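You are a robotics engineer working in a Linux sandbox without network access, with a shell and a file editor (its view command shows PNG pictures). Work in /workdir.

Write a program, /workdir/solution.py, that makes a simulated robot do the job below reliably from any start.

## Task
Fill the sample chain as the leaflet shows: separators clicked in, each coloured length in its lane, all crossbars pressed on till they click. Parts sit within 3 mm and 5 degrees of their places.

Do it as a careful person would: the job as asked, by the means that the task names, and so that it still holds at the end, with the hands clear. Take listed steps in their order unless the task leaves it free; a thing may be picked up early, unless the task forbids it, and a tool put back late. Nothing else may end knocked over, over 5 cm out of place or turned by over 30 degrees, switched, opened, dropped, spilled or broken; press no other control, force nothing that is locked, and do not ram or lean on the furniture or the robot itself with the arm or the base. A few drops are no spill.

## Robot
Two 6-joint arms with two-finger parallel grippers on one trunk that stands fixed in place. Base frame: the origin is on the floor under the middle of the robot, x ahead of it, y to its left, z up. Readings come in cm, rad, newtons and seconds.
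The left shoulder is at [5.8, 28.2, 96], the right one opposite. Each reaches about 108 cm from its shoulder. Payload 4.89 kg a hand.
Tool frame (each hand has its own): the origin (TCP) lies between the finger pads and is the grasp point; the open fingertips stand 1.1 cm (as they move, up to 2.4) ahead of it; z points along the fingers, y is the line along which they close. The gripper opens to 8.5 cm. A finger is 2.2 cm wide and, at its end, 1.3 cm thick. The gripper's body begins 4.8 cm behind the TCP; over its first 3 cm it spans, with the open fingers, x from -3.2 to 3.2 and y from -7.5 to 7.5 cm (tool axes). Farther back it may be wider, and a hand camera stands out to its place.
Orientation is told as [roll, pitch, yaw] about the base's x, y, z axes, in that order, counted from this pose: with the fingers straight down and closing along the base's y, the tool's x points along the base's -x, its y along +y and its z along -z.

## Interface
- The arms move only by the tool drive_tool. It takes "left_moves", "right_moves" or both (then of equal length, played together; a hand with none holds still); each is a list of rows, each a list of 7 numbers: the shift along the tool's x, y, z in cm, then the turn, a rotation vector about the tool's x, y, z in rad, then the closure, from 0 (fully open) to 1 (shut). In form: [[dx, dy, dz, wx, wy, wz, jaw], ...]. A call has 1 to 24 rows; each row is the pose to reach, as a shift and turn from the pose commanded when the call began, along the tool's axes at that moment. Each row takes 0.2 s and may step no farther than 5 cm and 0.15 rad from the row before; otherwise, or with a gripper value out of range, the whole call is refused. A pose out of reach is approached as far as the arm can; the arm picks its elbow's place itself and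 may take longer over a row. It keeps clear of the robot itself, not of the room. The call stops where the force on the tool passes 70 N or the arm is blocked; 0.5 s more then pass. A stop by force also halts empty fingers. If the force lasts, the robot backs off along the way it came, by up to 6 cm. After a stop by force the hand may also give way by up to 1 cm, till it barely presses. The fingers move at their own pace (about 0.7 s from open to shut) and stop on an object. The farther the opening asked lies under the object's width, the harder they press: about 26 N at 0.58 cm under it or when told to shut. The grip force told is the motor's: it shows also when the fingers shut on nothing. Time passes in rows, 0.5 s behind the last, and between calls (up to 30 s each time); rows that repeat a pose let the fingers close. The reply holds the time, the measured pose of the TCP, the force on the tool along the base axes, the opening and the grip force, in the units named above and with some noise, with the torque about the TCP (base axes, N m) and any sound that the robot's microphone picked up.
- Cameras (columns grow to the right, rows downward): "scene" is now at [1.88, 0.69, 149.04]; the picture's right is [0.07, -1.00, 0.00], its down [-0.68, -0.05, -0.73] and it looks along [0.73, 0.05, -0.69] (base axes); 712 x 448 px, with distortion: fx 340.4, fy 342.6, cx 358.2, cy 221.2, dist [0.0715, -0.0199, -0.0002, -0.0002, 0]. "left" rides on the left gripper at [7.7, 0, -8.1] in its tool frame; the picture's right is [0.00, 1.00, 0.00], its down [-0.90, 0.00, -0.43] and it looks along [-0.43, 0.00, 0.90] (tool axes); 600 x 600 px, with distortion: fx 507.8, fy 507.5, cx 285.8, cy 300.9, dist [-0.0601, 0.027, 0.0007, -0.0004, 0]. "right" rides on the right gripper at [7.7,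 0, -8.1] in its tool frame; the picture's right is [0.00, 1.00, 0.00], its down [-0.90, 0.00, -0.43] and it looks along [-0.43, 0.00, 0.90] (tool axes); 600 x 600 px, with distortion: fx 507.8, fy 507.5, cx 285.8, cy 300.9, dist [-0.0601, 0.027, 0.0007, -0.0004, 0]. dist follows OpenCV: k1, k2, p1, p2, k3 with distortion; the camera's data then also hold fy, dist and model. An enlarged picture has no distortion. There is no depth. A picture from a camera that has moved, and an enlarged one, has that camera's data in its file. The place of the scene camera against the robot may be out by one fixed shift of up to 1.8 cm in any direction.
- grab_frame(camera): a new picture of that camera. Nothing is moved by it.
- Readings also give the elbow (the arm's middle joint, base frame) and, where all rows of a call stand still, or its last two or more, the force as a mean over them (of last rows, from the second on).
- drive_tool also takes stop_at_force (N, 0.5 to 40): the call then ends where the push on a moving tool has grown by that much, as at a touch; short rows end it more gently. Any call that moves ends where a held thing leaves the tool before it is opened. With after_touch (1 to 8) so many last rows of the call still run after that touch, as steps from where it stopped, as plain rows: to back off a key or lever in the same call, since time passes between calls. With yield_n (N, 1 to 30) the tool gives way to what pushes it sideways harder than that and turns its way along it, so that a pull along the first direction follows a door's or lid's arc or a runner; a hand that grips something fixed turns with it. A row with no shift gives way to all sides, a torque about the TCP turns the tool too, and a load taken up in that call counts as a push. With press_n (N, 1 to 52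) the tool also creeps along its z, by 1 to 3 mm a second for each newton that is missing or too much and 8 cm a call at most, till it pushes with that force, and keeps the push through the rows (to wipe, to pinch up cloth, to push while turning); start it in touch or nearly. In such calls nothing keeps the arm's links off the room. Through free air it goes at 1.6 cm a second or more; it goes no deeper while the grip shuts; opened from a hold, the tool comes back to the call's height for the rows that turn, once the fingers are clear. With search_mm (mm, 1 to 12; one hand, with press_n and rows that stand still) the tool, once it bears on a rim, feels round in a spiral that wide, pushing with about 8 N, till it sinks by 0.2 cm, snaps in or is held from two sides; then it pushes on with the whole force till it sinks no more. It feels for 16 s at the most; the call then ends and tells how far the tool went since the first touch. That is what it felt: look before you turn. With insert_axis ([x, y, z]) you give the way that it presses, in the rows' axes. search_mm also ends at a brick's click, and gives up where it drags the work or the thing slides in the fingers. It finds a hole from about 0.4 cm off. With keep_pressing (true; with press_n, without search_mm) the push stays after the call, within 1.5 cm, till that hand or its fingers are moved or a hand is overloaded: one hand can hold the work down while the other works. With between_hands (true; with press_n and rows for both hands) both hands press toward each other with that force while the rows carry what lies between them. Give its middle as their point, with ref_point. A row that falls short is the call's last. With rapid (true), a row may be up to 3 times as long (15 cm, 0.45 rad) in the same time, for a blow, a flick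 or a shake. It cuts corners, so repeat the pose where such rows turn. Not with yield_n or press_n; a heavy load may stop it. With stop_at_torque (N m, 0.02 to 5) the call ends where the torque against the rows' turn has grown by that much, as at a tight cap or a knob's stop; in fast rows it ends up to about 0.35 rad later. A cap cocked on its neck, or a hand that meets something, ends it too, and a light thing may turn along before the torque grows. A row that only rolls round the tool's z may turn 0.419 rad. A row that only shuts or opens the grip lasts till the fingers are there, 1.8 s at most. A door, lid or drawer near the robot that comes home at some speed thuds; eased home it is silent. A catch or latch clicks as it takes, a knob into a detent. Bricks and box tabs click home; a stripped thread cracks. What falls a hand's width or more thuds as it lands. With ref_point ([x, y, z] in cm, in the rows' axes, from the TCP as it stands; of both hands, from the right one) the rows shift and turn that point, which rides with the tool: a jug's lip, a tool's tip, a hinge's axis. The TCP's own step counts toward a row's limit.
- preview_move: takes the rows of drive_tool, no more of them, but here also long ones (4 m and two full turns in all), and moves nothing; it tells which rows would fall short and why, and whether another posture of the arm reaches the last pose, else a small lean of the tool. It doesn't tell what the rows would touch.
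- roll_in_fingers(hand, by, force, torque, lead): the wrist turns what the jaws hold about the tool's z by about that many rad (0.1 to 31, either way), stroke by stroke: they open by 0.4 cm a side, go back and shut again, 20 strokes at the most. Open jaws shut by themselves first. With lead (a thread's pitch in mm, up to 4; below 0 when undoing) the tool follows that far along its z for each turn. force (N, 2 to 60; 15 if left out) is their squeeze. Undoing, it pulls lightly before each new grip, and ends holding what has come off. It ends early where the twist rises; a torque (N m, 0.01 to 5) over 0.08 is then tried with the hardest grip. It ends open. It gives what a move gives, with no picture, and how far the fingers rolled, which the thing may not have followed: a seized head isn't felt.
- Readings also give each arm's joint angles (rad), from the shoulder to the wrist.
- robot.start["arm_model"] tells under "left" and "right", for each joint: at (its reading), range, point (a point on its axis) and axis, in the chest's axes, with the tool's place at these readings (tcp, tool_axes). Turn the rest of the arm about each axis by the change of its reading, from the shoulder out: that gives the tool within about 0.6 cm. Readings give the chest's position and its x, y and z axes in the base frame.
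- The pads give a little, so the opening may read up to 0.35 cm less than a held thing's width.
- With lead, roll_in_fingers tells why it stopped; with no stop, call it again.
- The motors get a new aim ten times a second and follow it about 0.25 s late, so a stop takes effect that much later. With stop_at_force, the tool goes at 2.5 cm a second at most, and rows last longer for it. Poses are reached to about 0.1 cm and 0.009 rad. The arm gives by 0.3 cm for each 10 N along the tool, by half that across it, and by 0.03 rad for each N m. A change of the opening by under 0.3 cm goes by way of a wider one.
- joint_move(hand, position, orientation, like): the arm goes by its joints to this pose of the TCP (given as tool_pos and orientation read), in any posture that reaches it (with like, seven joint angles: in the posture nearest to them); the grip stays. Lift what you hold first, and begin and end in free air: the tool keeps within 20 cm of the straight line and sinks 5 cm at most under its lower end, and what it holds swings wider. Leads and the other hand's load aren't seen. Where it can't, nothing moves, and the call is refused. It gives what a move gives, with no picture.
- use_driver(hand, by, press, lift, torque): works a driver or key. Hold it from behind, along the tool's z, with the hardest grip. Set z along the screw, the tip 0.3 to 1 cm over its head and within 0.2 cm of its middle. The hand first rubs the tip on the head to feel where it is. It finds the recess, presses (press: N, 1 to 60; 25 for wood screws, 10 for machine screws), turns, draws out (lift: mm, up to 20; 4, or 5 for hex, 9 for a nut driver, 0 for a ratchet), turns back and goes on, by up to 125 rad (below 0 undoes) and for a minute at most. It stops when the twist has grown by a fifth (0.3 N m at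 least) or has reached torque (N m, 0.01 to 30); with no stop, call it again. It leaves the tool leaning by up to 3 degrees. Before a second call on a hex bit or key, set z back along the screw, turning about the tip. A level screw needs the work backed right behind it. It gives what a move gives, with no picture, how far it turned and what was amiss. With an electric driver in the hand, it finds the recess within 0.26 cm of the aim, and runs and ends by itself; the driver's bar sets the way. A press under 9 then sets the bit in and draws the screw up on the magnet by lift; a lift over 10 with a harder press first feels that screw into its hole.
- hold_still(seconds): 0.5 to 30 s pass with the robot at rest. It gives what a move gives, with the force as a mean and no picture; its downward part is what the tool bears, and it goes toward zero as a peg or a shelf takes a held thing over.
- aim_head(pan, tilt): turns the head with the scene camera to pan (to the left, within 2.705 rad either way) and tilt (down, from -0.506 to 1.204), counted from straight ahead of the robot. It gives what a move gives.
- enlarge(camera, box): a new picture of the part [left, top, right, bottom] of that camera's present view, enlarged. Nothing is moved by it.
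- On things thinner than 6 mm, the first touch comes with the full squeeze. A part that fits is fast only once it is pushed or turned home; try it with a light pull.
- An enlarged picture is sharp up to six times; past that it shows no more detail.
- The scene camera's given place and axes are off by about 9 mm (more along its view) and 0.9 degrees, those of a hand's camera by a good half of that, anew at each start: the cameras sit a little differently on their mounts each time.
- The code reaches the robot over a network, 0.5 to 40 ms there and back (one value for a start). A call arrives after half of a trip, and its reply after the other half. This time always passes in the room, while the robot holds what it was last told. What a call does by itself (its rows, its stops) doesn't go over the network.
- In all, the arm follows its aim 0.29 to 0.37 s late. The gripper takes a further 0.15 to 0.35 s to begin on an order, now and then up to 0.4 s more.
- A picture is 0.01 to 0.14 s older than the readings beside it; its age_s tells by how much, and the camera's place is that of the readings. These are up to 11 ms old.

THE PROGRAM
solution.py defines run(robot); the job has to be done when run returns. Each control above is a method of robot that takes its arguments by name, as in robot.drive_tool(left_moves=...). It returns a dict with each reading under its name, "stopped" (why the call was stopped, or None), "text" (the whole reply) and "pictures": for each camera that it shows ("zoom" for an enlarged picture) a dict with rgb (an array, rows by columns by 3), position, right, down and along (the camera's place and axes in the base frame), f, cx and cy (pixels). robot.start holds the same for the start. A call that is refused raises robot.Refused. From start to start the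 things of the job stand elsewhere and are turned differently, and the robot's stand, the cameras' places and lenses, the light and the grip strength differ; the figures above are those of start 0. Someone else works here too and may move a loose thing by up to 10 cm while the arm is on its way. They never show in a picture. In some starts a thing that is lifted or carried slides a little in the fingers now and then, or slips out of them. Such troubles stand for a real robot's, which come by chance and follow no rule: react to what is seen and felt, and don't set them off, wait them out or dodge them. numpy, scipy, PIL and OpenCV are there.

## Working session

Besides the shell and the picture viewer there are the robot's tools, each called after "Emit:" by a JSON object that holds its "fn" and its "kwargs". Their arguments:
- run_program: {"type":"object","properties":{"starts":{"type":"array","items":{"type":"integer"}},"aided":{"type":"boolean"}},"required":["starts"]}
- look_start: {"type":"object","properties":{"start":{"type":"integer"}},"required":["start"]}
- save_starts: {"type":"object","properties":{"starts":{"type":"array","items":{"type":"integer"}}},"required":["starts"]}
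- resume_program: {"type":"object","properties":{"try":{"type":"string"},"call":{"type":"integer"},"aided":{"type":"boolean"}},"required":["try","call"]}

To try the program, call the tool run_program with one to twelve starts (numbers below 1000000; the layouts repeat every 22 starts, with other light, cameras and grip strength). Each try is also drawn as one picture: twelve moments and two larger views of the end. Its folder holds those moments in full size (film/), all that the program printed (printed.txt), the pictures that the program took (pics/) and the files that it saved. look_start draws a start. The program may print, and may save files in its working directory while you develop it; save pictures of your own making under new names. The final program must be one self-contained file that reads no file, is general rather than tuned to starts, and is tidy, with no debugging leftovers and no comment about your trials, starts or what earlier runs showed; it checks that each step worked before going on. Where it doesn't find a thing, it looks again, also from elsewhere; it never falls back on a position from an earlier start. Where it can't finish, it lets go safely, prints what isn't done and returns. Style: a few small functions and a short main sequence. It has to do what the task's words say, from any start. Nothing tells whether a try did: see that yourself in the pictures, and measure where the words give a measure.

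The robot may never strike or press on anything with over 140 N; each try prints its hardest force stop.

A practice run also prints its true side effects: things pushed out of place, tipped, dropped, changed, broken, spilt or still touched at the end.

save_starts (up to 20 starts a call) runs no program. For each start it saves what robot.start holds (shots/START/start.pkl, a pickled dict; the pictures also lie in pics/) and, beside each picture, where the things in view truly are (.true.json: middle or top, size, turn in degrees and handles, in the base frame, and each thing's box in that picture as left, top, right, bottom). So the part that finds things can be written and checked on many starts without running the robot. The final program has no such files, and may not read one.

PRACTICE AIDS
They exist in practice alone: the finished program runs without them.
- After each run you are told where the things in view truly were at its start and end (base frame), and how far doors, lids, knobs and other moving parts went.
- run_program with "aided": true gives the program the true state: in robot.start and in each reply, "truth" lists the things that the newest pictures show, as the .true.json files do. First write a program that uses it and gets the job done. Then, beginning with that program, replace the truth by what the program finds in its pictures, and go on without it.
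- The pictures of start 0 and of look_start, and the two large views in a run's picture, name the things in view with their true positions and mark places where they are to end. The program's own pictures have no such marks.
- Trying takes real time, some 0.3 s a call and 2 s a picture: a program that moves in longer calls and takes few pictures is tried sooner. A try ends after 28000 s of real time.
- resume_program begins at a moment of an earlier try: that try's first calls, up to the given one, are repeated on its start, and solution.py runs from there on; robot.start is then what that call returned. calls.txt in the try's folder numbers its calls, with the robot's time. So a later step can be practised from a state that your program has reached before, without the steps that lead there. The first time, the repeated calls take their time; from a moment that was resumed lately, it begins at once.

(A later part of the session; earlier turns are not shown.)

Emit:
{"fn": "run_program", "kwargs": {"starts": [110,111,112,113,114,115,116,117,118,119,120]}}

```text
start 110: the program ran to its end; ended at 1016 s after 499 calls; force stops 0; side effects: none; picture: runs/030_start110/film.png
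truly, at the start (base frame, cm): orange servo cable sample middle [93.2, 15.4, 76.2], turned -79.0 degrees; blue air hose sample middle [102.2, 5.1, 76.0], turned -81.0 degrees; grey control cable sample middle [98.7, 4.5, 76.1], turned -81.0 degrees; green encoder cable sample middle [91.6, 3.4, 76.0], turned -81.0 degrees; separator middle [75.3, 37.9, 76.3], turned -120.0 degrees; separator middle [72.5, 33.1, 76.3], turned -120.0 degrees; separator middle [79.2, 35.7, 76.3], turned -120.0 degrees; separator middle [76.4, 30.8, 76.3], turned -120.0 degrees; separator middle [83.1, 33.4, 76.3], turned -120.0 degrees; separator middle [80.3, 28.6, 76.3], turned -120.0 degrees; crossbar middle [72.5, -27.4, 75.4], turned 19.0 degrees; crossbar middle [102.4, -27.1, 74.6], turned -120.0 degrees; crossbar middle [80.7, -27.0, 75.7], turned 33.0 degrees; crossbar middle [78.2, -8.1, 75.6], turned -2.0 degrees; crossbar middle [88.7, -25.7, 75.7], turned 27.0 degrees; separator stand middle [77.8, 33.2, 74.6], turned -120.0 degrees
truly, at the end (base frame, cm): orange servo cable sample middle [74.5, 5.0, 76.4], turned -90.0 degrees; blue air hose sample middle [77.0, 5.0, 76.2], turned -90.0 degrees; grey control cable sample middle [79.8, 5.0, 76.3], turned -90.0 degrees; green encoder cable sample middle [82.3, 5.0, 76.2], turned -89.0 degrees; separator middle [75.9, 10.6, 76.7], turned -90.0 degrees; separator middle [81.1, 10.6, 76.7], turned -90.0 degrees; separator middle [78.5, 10.6, 76.7], turned -90.0 degrees; separator middle [78.5, -0.6, 76.7], turned -90.0 degrees; separator middle [75.9, -0.6, 76.7], turned -90.0 degrees; separator middle [81.1, -0.6, 76.7], turned -90.0 degrees; crossbar middle [78.5, 5.0, 78.4], turned 90.0 degrees; crossbar middle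 [78.5, -6.2, 78.4], turned -90.0 degrees; crossbar middle [78.5, 16.2, 78.4], turned 90.0 degrees; crossbar middle [78.5, -0.6, 78.4], turned -90.0 degrees; crossbar middle [78.5, 10.6, 78.4], turned 90.0 degrees
The chain is filled.

start 111: the program ran to its end; ended at 994 s after 487 calls; force stops 0; side effects: none; picture: runs/030_start111/film.png
truly, at the start (base frame, cm): orange servo cable sample middle [90.5, -1.3, 76.2], turned -104.0 degrees; blue air hose sample middle [97.5, -3.1, 76.0], turned -104.0 degrees; grey control cable sample middle [94.0, -2.2, 76.1], turned -104.0 degrees; green encoder cable sample middle [87.0, -0.5, 76.0], turned -104.0 degrees; separator middle [81.5, 26.4, 76.3], turned -63.0 degrees; separator middle [84.0, 21.4, 76.3], turned -63.0 degrees; separator middle [85.5, 28.4, 76.3], turned -63.0 degrees; separator middle [88.0, 23.4, 76.3], turned -63.0 degrees; separator middle [89.5, 30.5, 76.3], turned -63.0 degrees; separator middle [92.0, 25.4, 76.3], turned -63.0 degrees; crossbar middle [78.7, -32.5, 75.7], turned -34.0 degrees; crossbar middle [84.7, -37.1, 75.7], turned 166.0 degrees; crossbar middle [64.2, -33.8, 74.6], turned -1.0 degrees; crossbar middle [95.3, -42.0, 75.7], turned 162.0 degrees; crossbar middle [95.0, -25.0, 74.6], turned -61.0 degrees; separator stand middle [86.7, 25.9, 74.6], turned -63.0 degrees
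truly, at the end (base frame, cm): orange servo cable sample middle [69.6, -5.1, 76.4], turned -90.0 degrees; blue air hose sample middle [72.3, -5.1, 76.2], turned -90.0 degrees; grey control cable sample middle [74.8, -5.0, 76.3], turned -90.0 degrees; green encoder cable sample middle [77.4, -5.1, 76.2], turned -90.0 degrees; separator middle [70.9, -10.6, 76.7], turned -90.0 degrees; separator middle [73.5, 0.6, 76.7], turned -90.0 degrees; separator middle [73.5, -10.6, 76.7], turned -90.0 degrees; separator middle [76.1, 0.6, 76.7], turned -90.0 degrees; separator middle [76.1, -10.6, 76.7], turned -90.0 degrees; separator middle [70.9, 0.6, 76.7], turned -90.0 degrees; crossbar middle [73.5, 0.6, 78.4], turned -90.0 degrees; crossbar middle [73.5, 6.2, 78.4], turned -90.0 degrees; crossbar middle [73.5, -5.0, 78.4], turned 90.0 degrees; crossbar middle [73.5, -16.2, 78.4], turned -90.0 degrees; crossbar middle [73.5, -10.6, 78.4], turned -90.0 degrees
Trying again: the orange length slipped out.
The chain is filled.

start 112: the program ran to its end; ended at 1041 s after 516 calls; force stops 0; side effects: none; picture: runs/030_start112/film.png
truly, at the start (base frame, cm): orange servo cable sample middle [72.2, 0.0, 76.4], turned 93.0 degrees; blue air hose sample middle [96.1, 11.2, 76.0], turned -91.0 degrees; grey control cable sample middle [92.5, 11.2, 76.1], turned -91.0 degrees; green encoder cable sample middle [85.3, 11.3, 76.0], turned -91.0 degrees; separator middle [70.5, 35.0, 76.3], turned -86.0 degrees; separator middle [70.9, 29.4, 76.3], turned -86.0 degrees; separator middle [75.0, 35.3, 76.3], turned -86.0 degrees; separator middle [75.4, 29.7, 76.3], turned -86.0 degrees; separator middle [79.5, 35.6, 76.3], turned -86.0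 degrees; separator middle [79.9, 30.0, 76.3], turned -86.0 degrees; crossbar middle [64.1, -15.3, 74.9], turned 176.0 degrees; crossbar middle [76.0, -29.3, 75.7], turned 170.0 degrees; crossbar middle [88.5, -37.5, 74.6], turned 135.0 degrees; crossbar middle [102.2, -23.9, 74.6], turned 110.0 degrees; crossbar middle [88.5, -22.8, 75.5], turned -19.0 degrees; crossbar stand middle [80.3, -27.2, 74.9], turned -94.0 degrees
truly, at the end (base frame, cm): orange servo cable sample middle [69.5, 5.0, 76.4], turned 90.0 degrees; blue air hose sample middle [72.1, 5.0, 76.2], turned -90.0 degrees; grey control cable sample middle [74.9, 5.0, 76.3], turned -90.0 degrees; green encoder cable sample middle [77.4, 5.0, 76.2], turned -91.0 degrees; separator middle [70.9, 10.6, 76.7], turned -90.0 degrees; separator middle [76.1, -0.6, 76.7], turned -90.0 degrees; separator middle [73.5, 10.6, 76.7], turned -90.0 degrees; separator middle [73.5, -0.6, 76.7], turned -90.0 degrees; separator middle [76.1, 10.6, 76.7], turned -89.0 degrees; separator middle [70.9, -0.6, 76.7], turned -91.0 degrees; crossbar middle [73.5, -6.2, 78.4], turned -90.0 degrees; crossbar middle [73.5, 10.6, 78.4], turned -90.0 degrees; crossbar middle [73.5, 16.2, 78.4], turned -90.0 degrees; crossbar middle [73.5, 5.0, 78.4], turned 90.0 degrees; crossbar middle [73.5, -0.6, 78.4], turned -90.0 degrees
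The chain is filled.

start 113: the program ran to its end; ended at 1183 s after 567 calls; force stops 0; side effects: none; picture: runs/030_start113/film.png
truly, at the start (base frame, cm): orange servo cable sample middle [96.5, 15.6, 76.2], turned -99.0 degrees; blue air hose sample middle [103.6, 14.5, 76.0], turned -99.0 degrees; grey control cable sample middle [100.1, 15.1, 76.1], turned -99.0 degrees; green encoder cable sample middle [93.0, 16.1, 76.0], turned -99.0 degrees; separator middle [71.5, 40.6, 76.3], turned -99.0 degrees; separator middle [70.6, 35.1, 76.3], turned -99.0 degrees; separator middle [76.0, 39.8, 76.3], turned -99.0 degrees; separator middle [75.0, 34.3, 76.3], turned -99.0 degrees; separator middle [80.4, 39.1, 76.3], turned -99.0 degrees; separator middle [79.5, 33.6, 76.3], turned -99.0 degrees; crossbar middle [74.2, -14.7, 74.8], turned -101.0 degrees; crossbar middle [69.9, -37.3, 74.6], turned -153.0 degrees; crossbar middle [81.0, -35.9, 75.2], turned 155.0 degrees; crossbar middle [88.6, -21.0, 75.4], turned 155.0 degrees; crossbar middle [105.8, -10.5, 74.6], turned 3.0 degrees; separator stand middle [75.5, 37.1, 74.6], turned -99.0 degrees
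truly, at the end (base frame, cm): orange servo cable sample middle [74.5, 5.1, 76.4], turned -90.0 degrees; blue air hose sample middle [77.2, 4.8, 76.2], turned -89.0 degrees; grey control cable sample middle [79.9, 5.0, 76.3], turned -90.0 degrees; green encoder cable sample middle [82.3, 4.9, 76.2], turned -89.0 degrees; separator middle [75.9, 10.6, 76.7], turned -90.0 degrees; separator middle [75.9, -0.6, 76.7], turned -90.0 degrees; separator middle [78.5, 10.6, 76.7], turned -89.0 degrees; separator middle [78.5, -0.6, 76.7], turned -88.0 degrees; separator middle [81.1, 10.6, 76.7], turned -90.0 degrees; separator middle [81.1, -0.6, 76.7], turned -90.0 degrees; crossbar middle [78.5, 5.0, 78.4], turned -90.0 degrees; crossbar middle [78.5, 16.2, 78.4], turned 90.0 degrees; crossbar middle [78.5, -0.6, 78.4], turned 90.0 degrees; crossbar middle [78.5, 10.6, 78.4], turned 90.0 degrees; crossbar middle [78.5, -6.2, 78.4], turned 90.0 degrees
Trying again: the separator slipped out.
The chain is filled.

start 114: the program ran to its end; ended at 1186 s after 548 calls; force stops 0; side effects: none; picture: runs/030_start114/film.png
truly, at the start (base frame, cm): orange servo cable sample middle [88.2, 7.5, 76.2], turned -89.0 degrees; blue air hose sample middle [95.4, 7.6, 76.0], turned -89.0 degrees; grey control cable sample middle [100.8, -0.4, 74.7], turned -91.0 degrees; green encoder cable sample middle [84.6, 7.4, 76.0], turned -89.0 degrees; separator middle [67.3, 41.3, 76.3], turned -87.0 degrees; separator middle [67.7, 35.7, 76.3], turned -87.0 degrees; separator middle [71.8, 41.5, 76.3], turned -87.0 degrees; separator middle [72.1, 35.9, 76.3], turned -87.0 degrees; separator middle [76.3, 41.8, 76.3], turned -87.0 degrees; separator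 middle [76.6, 36.2, 76.3], turned -87.0 degrees; crossbar middle [67.6, -13.6, 75.2], turned 107.0 degrees; crossbar middle [81.9, -37.2, 74.6], turned 149.0 degrees; crossbar middle [64.4, -25.8, 74.6], turned -25.0 degrees; crossbar middle [88.1, -18.2, 74.6], turned -110.0 degrees; crossbar middle [97.4, -34.4, 74.6], turned 150.0 degrees; separator stand middle [72.0, 38.7, 74.6], turned -87.0 degrees
truly, at the end (base frame, cm): orange servo cable sample middle [69.5, 4.9, 76.4], turned -89.0 degrees; blue air hose sample middle [72.2, 5.0, 76.2], turned -89.0 degrees; grey control cable sample middle [74.9, 5.0, 76.3], turned -90.0 degrees; green encoder cable sample middle [77.4, 4.9, 76.2], turned -90.0 degrees; separator middle [70.9, 10.6, 76.7], turned -90.0 degrees; separator middle [70.9, -0.6, 76.7], turned -90.0 degrees; separator middle [73.5, 10.6, 76.7], turned -90.0 degrees; separator middle [73.5, -0.6, 76.7], turned -90.0 degrees; separator middle [76.1, 10.6, 76.7], turned -90.0 degrees; separator middle [76.1, -0.6, 76.7], turned -90.0 degrees; crossbar middle [73.5, -0.6, 78.4], turned 90.0 degrees; crossbar middle [73.5, 5.0, 78.4], turned 90.0 degrees; crossbar middle [73.5, 10.6, 78.4], turned 90.0 degrees; crossbar middle [73.5, 16.2, 78.4], turned -90.0 degrees; crossbar middle [73.5, -6.2, 78.4], turned 90.0 degrees; separator stand middle [72.0, 38.7, 74.6], turned -87.0 degrees
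The chain is filled.

start 115: the program ran to its end; ended at 1090 s after 527 calls; force stops 0; side effects: none; picture: runs/030_start115/film.png
truly, at the start (base frame, cm): orange servo cable sample middle [91.5, -2.4, 76.2], turned -93.0 degrees; blue air hose sample middle [98.7, -5.3, 76.0], turned -93.0 degrees; grey control cable sample middle [95.1, -5.2, 76.1], turned -93.0 degrees; green encoder cable sample middle [87.9, -4.8, 76.0], turned -93.0 degrees; separator middle [75.6, 25.6, 76.3], turned -105.0 degrees; separator middle [74.2, 20.2, 76.3], turned -105.0 degrees; separator middle [80.0, 24.5, 76.3], turned -105.0 degrees; separator middle [78.6, 19.1, 76.3], turned -105.0 degrees; separator middle [84.3, 23.4, 76.3], turned -105.0 degrees; separator middle [82.9, 18.0, 76.3], turned -105.0 degrees; crossbar middle [73.1, -43.3, 75.5], turned 144.0 degrees; crossbar middle [71.0, -13.4, 75.6], turned -13.0 degrees; crossbar middle [93.7, -33.0, 74.6], turned 34.0 degrees; crossbar middle [84.0, -37.4, 75.7], turned 5.0 degrees; crossbar middle [63.7, -32.7, 74.6], turned 11.0 degrees; crossbar stand middle [79.6, -37.8, 74.9], turned -85.0 degrees
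truly, at the end (base frame, cm): orange servo cable sample middle [69.7, -4.9, 76.4], turned -90.0 degrees; blue air hose sample middle [72.3, -5.1, 76.2], turned -90.0 degrees; grey control cable sample middle [74.8, -5.0, 76.3], turned -90.0 degrees; green encoder cable sample middle [77.5, -5.0, 76.2], turned -90.0 degrees; separator middle [70.9, 0.6, 76.7], turned -90.0 degrees; separator middle [70.9, -10.6, 76.7], turned -90.0 degrees; separator middle [73.5, 0.6, 76.7], turned -90.0 degrees; separator middle [73.5, -10.6, 76.7], turned -90.0 degrees; separator middle [76.1, 0.6, 76.7], turned -90.0 degrees; separator middle [76.1, -10.6, 76.7], turned -90.0 degrees; crossbar middle [73.5, -16.2, 78.4], turned 90.0 degrees; crossbar middle [73.5, -10.6, 78.4], turned -90.0 degrees; crossbar middle [73.5, 0.6, 78.4], turned 90.0 degrees; crossbar middle [73.5, 6.2, 78.4], turned 90.0 degrees; crossbar middle [73.5, -5.0, 78.4], turned 90.0 degrees
The chain is filled.

start 116: the program ran to its end; ended at 1308 s after 600 calls; force stops 0; side effects: none; picture: runs/030_start116/film.png
truly, at the start (base frame, cm): orange servo cable sample middle [95.4, -12.1, 76.2], turned -86.0 degrees; blue air hose sample middle [102.6, -11.6, 76.0], turned -86.0 degrees; grey control cable sample middle [99.0, -11.8, 76.1], turned -86.0 degrees; green encoder cable sample middle [91.8, -12.3, 76.0], turned -86.0 degrees; separator middle [78.7, 17.9, 76.3], turned -72.0 degrees; separator middle [80.4, 12.6, 76.3], turned -72.0 degrees; separator middle [83.0, 19.3, 76.3], turned -72.0 degrees; separator middle [84.7, 13.9, 76.3], turned -72.0 degrees; separator middle [87.3, 20.6, 76.3], turned -72.0 degrees; separator middle [89.0, 15.3, 76.3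], turned -72.0 degrees; crossbar middle [77.9, -45.8, 75.7], turned 175.0 degrees; crossbar middle [83.4, -38.5, 75.7], turned 179.0 degrees; crossbar middle [79.8, -22.8, 75.6], turned 0.0 degrees; crossbar middle [72.2, -30.4, 75.2], turned 133.0 degrees; crossbar middle [103.7, -43.6, 74.6], turned 19.0 degrees; crossbar stand middle [85.6, -41.8, 74.9], turned -89.0 degrees
truly, at the end (base frame, cm): orange servo cable sample middle [74.7, -10.1, 76.4], turned -89.0 degrees; blue air hose sample middle [77.2, -10.0, 76.2], turned -90.0 degrees; grey control cable sample middle [79.8, -10.0, 76.3], turned -90.0 degrees; green encoder cable sample middle [82.4, -9.9, 76.2], turned -90.0 degrees; separator middle [81.1, -4.4, 76.7], turned -90.0 degrees; separator middle [81.1, -15.6, 76.7], turned -90.0 degrees; separator middle [75.9, -15.6, 76.7], turned -90.0 degrees; separator middle [75.9, -4.4, 76.7], turned -90.0 degrees; separator middle [78.5, -15.6, 76.7], turned -90.0 degrees; separator middle [78.5, -4.4, 76.7], turned -90.0 degrees; crossbar middle [78.5, -10.0, 78.4], turned -90.0 degrees; crossbar middle [78.5, -4.4, 78.4], turned -90.0 degrees; crossbar middle [78.5, -15.6, 78.4], turned -90.0 degrees; crossbar middle [78.5, 1.2, 78.4], turned 90.0 degrees; crossbar middle [78.5, -21.2, 78.4], turned 90.0 degrees
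Trying again: the crossbar slipped out.
The chain is filled.

start 117: the program ran to its end; ended at 1085 s after 506 calls; force stops 0; side effects: none; picture: runs/030_start117/film.png
truly, at the start (base frame, cm): orange servo cable sample middle [92.8, 13.6, 76.2], turned -91.0 degrees; blue air hose sample middle [100.0, 13.5, 76.0], turned -91.0 degrees; grey control cable sample middle [96.4, 13.6, 76.1], turned -91.0 degrees; green encoder cable sample middle [89.2, 13.7, 76.0], turned -91.0 degrees; separator middle [69.8, 48.4, 76.3], turned -56.0 degrees; separator middle [73.0, 43.8, 76.3], turned -56.0 degrees; separator middle [73.5, 50.9, 76.3], turned -56.0 degrees; separator middle [76.7, 46.3, 76.3], turned -56.0 degrees; separator middle [77.3, 53.5, 76.3], turned -56.0 degrees; separator middle [80.4, 48.8, 76.3], turned -56.0 degrees; crossbar middle [95.8, -10.7, 74.6], turned -151.0 degrees; crossbar middle [61.5, -6.4, 74.6], turned -5.0 degrees; crossbar middle [81.9, -23.1, 75.7], turned 177.0 degrees; crossbar middle [74.4, -4.5, 75.2], turned -108.0 degrees; crossbar middle [102.3, -20.2, 74.6], turned -92.0 degrees; separator stand middle [75.1, 48.6, 74.6], turned -56.0 degrees
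truly, at the end (base frame, cm): orange servo cable sample middle [69.5, 15.0, 76.4], turned -90.0 degrees; blue air hose sample middle [72.2, 15.0, 76.2], turned -91.0 degrees; grey control cable sample middle [74.7, 15.0, 76.3], turned -90.0 degrees; green encoder cable sample middle [77.5, 15.0, 76.2], turned -90.0 degrees; separator middle [70.9, 9.4, 76.7], turned -90.0 degrees; separator middle [70.9, 20.6, 76.7], turned -90.0 degrees; separator middle [73.5, 9.4, 76.7], turned -90.0 degrees; separator middle [73.5, 20.6, 76.7], turned -90.0 degrees; separator middle [76.1, 9.4, 76.7], turned -89.0 degrees; separator middle [76.1, 20.6, 76.7], turned -90.0 degrees; crossbar middle [73.5, 26.2, 78.4], turned -90.0 degrees; crossbar middle [73.5, 3.8, 78.4], turned 90.0 degrees; crossbar middle [73.5, 20.6, 78.4], turned -90.0 degrees; crossbar middle [73.5, 9.4, 78.4], turned -90.0 degrees; crossbar middle [73.5, 15.0, 78.4], turned -90.0 degrees; separator stand middle [75.1, 48.6, 74.6], turned -55.0 degrees
The chain is filled.

start 118: the program ran to its end; ended at 929 s after 457 calls; force stops 0; side effects: none; picture: runs/030_start118/film.png
truly, at the start (base frame, cm): orange servo cable sample middle [90.3, 1.5, 76.2], turned -104.0 degrees; blue air hose sample middle [97.3, -0.2, 76.0], turned -104.0 degrees; grey control cable sample middle [93.8, 0.6, 76.1], turned -104.0 degrees; green encoder cable sample middle [86.8, 2.3, 76.0], turned -104.0 degrees; separator middle [69.7, 37.4, 76.3], turned -103.0 degrees; separator middle [68.4, 31.9, 76.3], turned -103.0 degrees; separator middle [74.1, 36.4, 76.3], turned -103.0 degrees; separator middle [72.8, 30.9, 76.3], turned -103.0 degrees; separator middle [78.4, 35.4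, 76.3], turned -103.0 degrees; separator middle [77.2, 29.9, 76.3], turned -103.0 degrees; crossbar middle [65.8, -24.8, 74.9], turned 91.0 degrees; crossbar middle [98.0, -25.8, 74.6], turned -126.0 degrees; crossbar middle [71.9, -30.1, 75.1], turned -102.0 degrees; crossbar middle [86.1, -41.7, 74.6], turned -113.0 degrees; crossbar middle [87.5, -29.9, 75.7], turned -1.0 degrees; separator stand middle [73.4, 33.6, 74.6], turned -103.0 degrees
truly, at the end (base frame, cm): orange servo cable sample middle [69.6, 0.1, 76.4], turned -90.0 degrees; blue air hose sample middle [72.3, 0.0, 76.2], turned -90.0 degrees; grey control cable sample middle [74.9, 0.0, 76.3], turned -90.0 degrees; green encoder cable sample middle [77.5, 0.0, 76.2], turned -90.0 degrees; separator middle [70.9, 5.6, 76.7], turned -89.0 degrees; separator middle [70.9, -5.6, 76.7], turned -90.0 degrees; separator middle [73.5, 5.6, 76.7], turned -90.0 degrees; separator middle [73.5, -5.6, 76.7], turned -90.0 degrees; separator middle [76.1, 5.6, 76.7], turned -90.0 degrees; separator middle [76.1, -5.6, 76.7], turned -90.0 degrees; crossbar middle [73.5, 5.6, 78.4], turned 90.0 degrees; crossbar middle [73.5, 11.2, 78.4], turned -90.0 degrees; crossbar middle [73.5, -11.2, 78.4], turned -90.0 degrees; crossbar middle [73.5, -5.6, 78.4], turned -90.0 degrees; crossbar middle [73.5, 0.0, 78.4], turned 90.0 degrees
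The chain is filled.

start 119: the program ran to its end; ended at 1070 s after 517 calls; force stops 0; side effects: none; picture: runs/030_start119/film.png
truly, at the start (base frame, cm): orange servo cable sample middle [90.6, 19.9, 76.2], turned -97.0 degrees; blue air hose sample middle [97.7, 19.0, 76.0], turned -97.0 degrees; grey control cable sample middle [94.2, 19.5, 76.1], turned -97.0 degrees; green encoder cable sample middle [87.0, 20.3, 76.0], turned -97.0 degrees; separator middle [69.0, 37.5, 76.3], turned -85.0 degrees; separator middle [69.5, 32.0, 76.3], turned -85.0 degrees; separator middle [73.5, 37.9, 76.3], turned -85.0 degrees; separator middle [74.0, 32.4, 76.3], turned -85.0 degrees; separator middle [78.0, 38.4, 76.3], turned -85.0 degrees; separator middle [78.5, 32.8, 76.3], turned -85.0 degrees; crossbar middle [67.1, -12.4, 74.6], turned -119.0 degrees; crossbar middle [69.9, -25.2, 75.7], turned -13.0 degrees; crossbar middle [76.5, -3.4, 75.6], turned -174.0 degrees; crossbar middle [94.7, -30.3, 74.6], turned -155.0 degrees; crossbar middle [94.7, -10.7, 74.6], turned 74.0 degrees; separator stand middle [73.8, 35.2, 74.6], turned -85.0 degrees
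truly, at the end (base frame, cm): orange servo cable sample middle [69.6, 9.9, 76.4], turned -90.0 degrees; blue air hose sample middle [72.2, 10.0, 76.2], turned -90.0 degrees; grey control cable sample middle [74.8, 9.8, 76.3], turned -90.0 degrees; green encoder cable sample middle [77.4, 9.9, 76.2], turned -90.0 degrees; separator middle [70.9, 15.6, 76.7], turned -90.0 degrees; separator middle [76.1, 4.4, 76.7], turned -90.0 degrees; separator middle [73.5, 15.6, 76.7], turned -90.0 degrees; separator middle [73.5, 4.4, 76.7], turned -90.0 degrees; separator middle [76.1, 15.6, 76.7], turned -90.0 degrees; separator middle [70.9, 4.4, 76.7], turned -90.0 degrees; crossbar middle [73.5, 15.6, 78.4], turned -90.0 degrees; crossbar middle [73.5, 10.0, 78.4], turned -90.0 degrees; crossbar middle [73.5, 4.4, 78.4], turned 90.0 degrees; crossbar middle [73.5, 21.2, 78.4], turned -90.0 degrees; crossbar middle [73.5, -1.2, 78.4], turned 90.0 degrees
The chain is filled.

start 120: the program ran to its end; ended at 1082 s after 528 calls; force stops 0; side effects: none; picture: runs/030_start120/film.png
truly, at the start (base frame, cm): orange servo cable sample middle [73.8, -0.2, 76.4], turned 76.0 degrees; blue air hose sample middle [98.1, 3.2, 76.0], turned -87.0 degrees; grey control cable sample middle [94.5, 3.0, 76.1], turned -87.0 degrees; green encoder cable sample middle [87.3, 2.6, 76.0], turned -87.0 degrees; separator middle [66.8, 27.4, 76.3], turned -70.0 degrees; separator middle [68.7, 22.1, 76.3], turned -70.0 degrees; separator middle [71.0, 28.9, 76.3], turned -70.0 degrees; separator middle [72.9, 23.7, 76.3], turned -70.0 degrees; separator middle [75.2, 30.5, 76.3], turned -70.0 degrees; separator middle [77.1, 25.2, 76.3], turned -70.0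 degrees; crossbar middle [64.5, -10.0, 75.2], turned 168.0 degrees; crossbar middle [66.7, -26.5, 74.6], turned -91.0 degrees; crossbar middle [104.0, -34.0, 74.6], turned -108.0 degrees; crossbar middle [84.5, -35.0, 75.7], turned 0.0 degrees; crossbar middle [64.7, -37.1, 74.6], turned -143.0 degrees; separator stand middle [72.0, 26.3, 74.6], turned -70.0 degrees
truly, at the end (base frame, cm): orange servo cable sample middle [69.7, -5.2, 76.4], turned 89.0 degrees; blue air hose sample middle [72.2, -5.0, 76.2], turned -90.0 degrees; grey control cable sample middle [74.8, -5.1, 76.3], turned -90.0 degrees; green encoder cable sample middle [77.5, -5.1, 76.2], turned -89.0 degrees; separator middle [70.9, -10.6, 76.7], turned -91.0 degrees; separator middle [70.9, 0.6, 76.7], turned -90.0 degrees; separator middle [73.5, -10.6, 76.7], turned -90.0 degrees; separator middle [73.5, 0.6, 76.7], turned -90.0 degrees; separator middle [76.1, -10.6, 76.7], turned -90.0 degrees; separator middle [76.1, 0.6, 76.7], turned -90.0 degrees; crossbar middle [73.5, 6.2, 78.4], turned -90.0 degrees; crossbar middle [73.5, -16.2, 78.4], turned -90.0 degrees; crossbar middle [73.5, -5.0, 78.4], turned -90.0 degrees; crossbar middle [73.5, 0.6, 78.4], turned 90.0 degrees; crossbar middle [73.5, -10.6, 78.4], turned -90.0 degrees
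The chain is filled.
```

View /workdir/runs/030_start113/film.png

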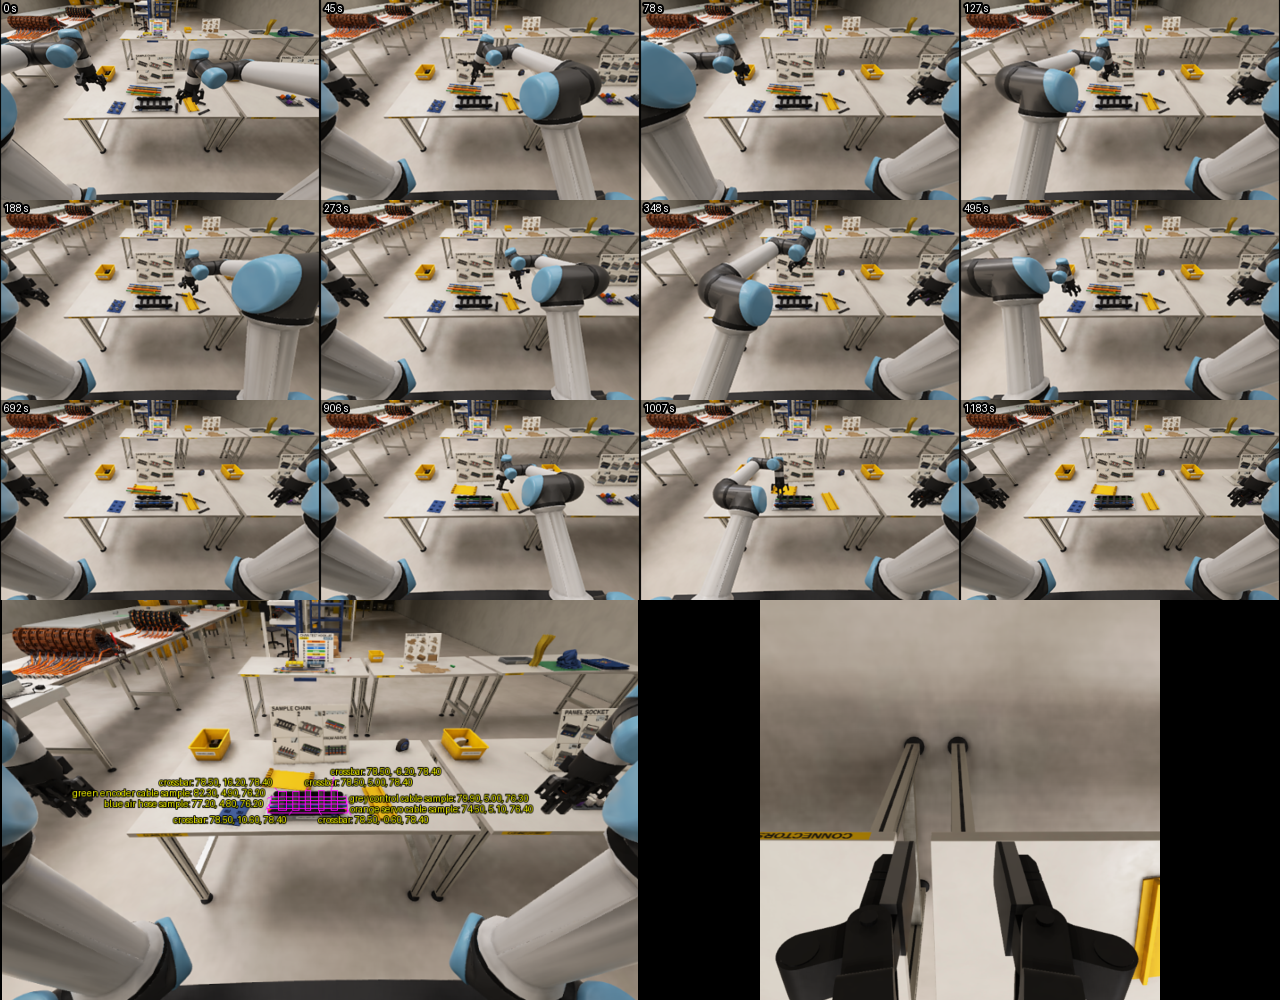

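```bash
cd /workdir; ls runs/030_start113 runs/030_start113/film; cmp solution.py dev/clean_v12.py && echo same
```

```text
runs/030_start113:
calls.txt
film
film.png
pics
printed.txt
solution.py

runs/030_start113/film:
00_0s.png
01_45s.png
02_78s.png
03_127s.png
04_188s.png
05_273s.png
06_348s.png
07_495s.png
08_692s.png
09_906s.png
10_1007s.png
11_1183s.png
same
```

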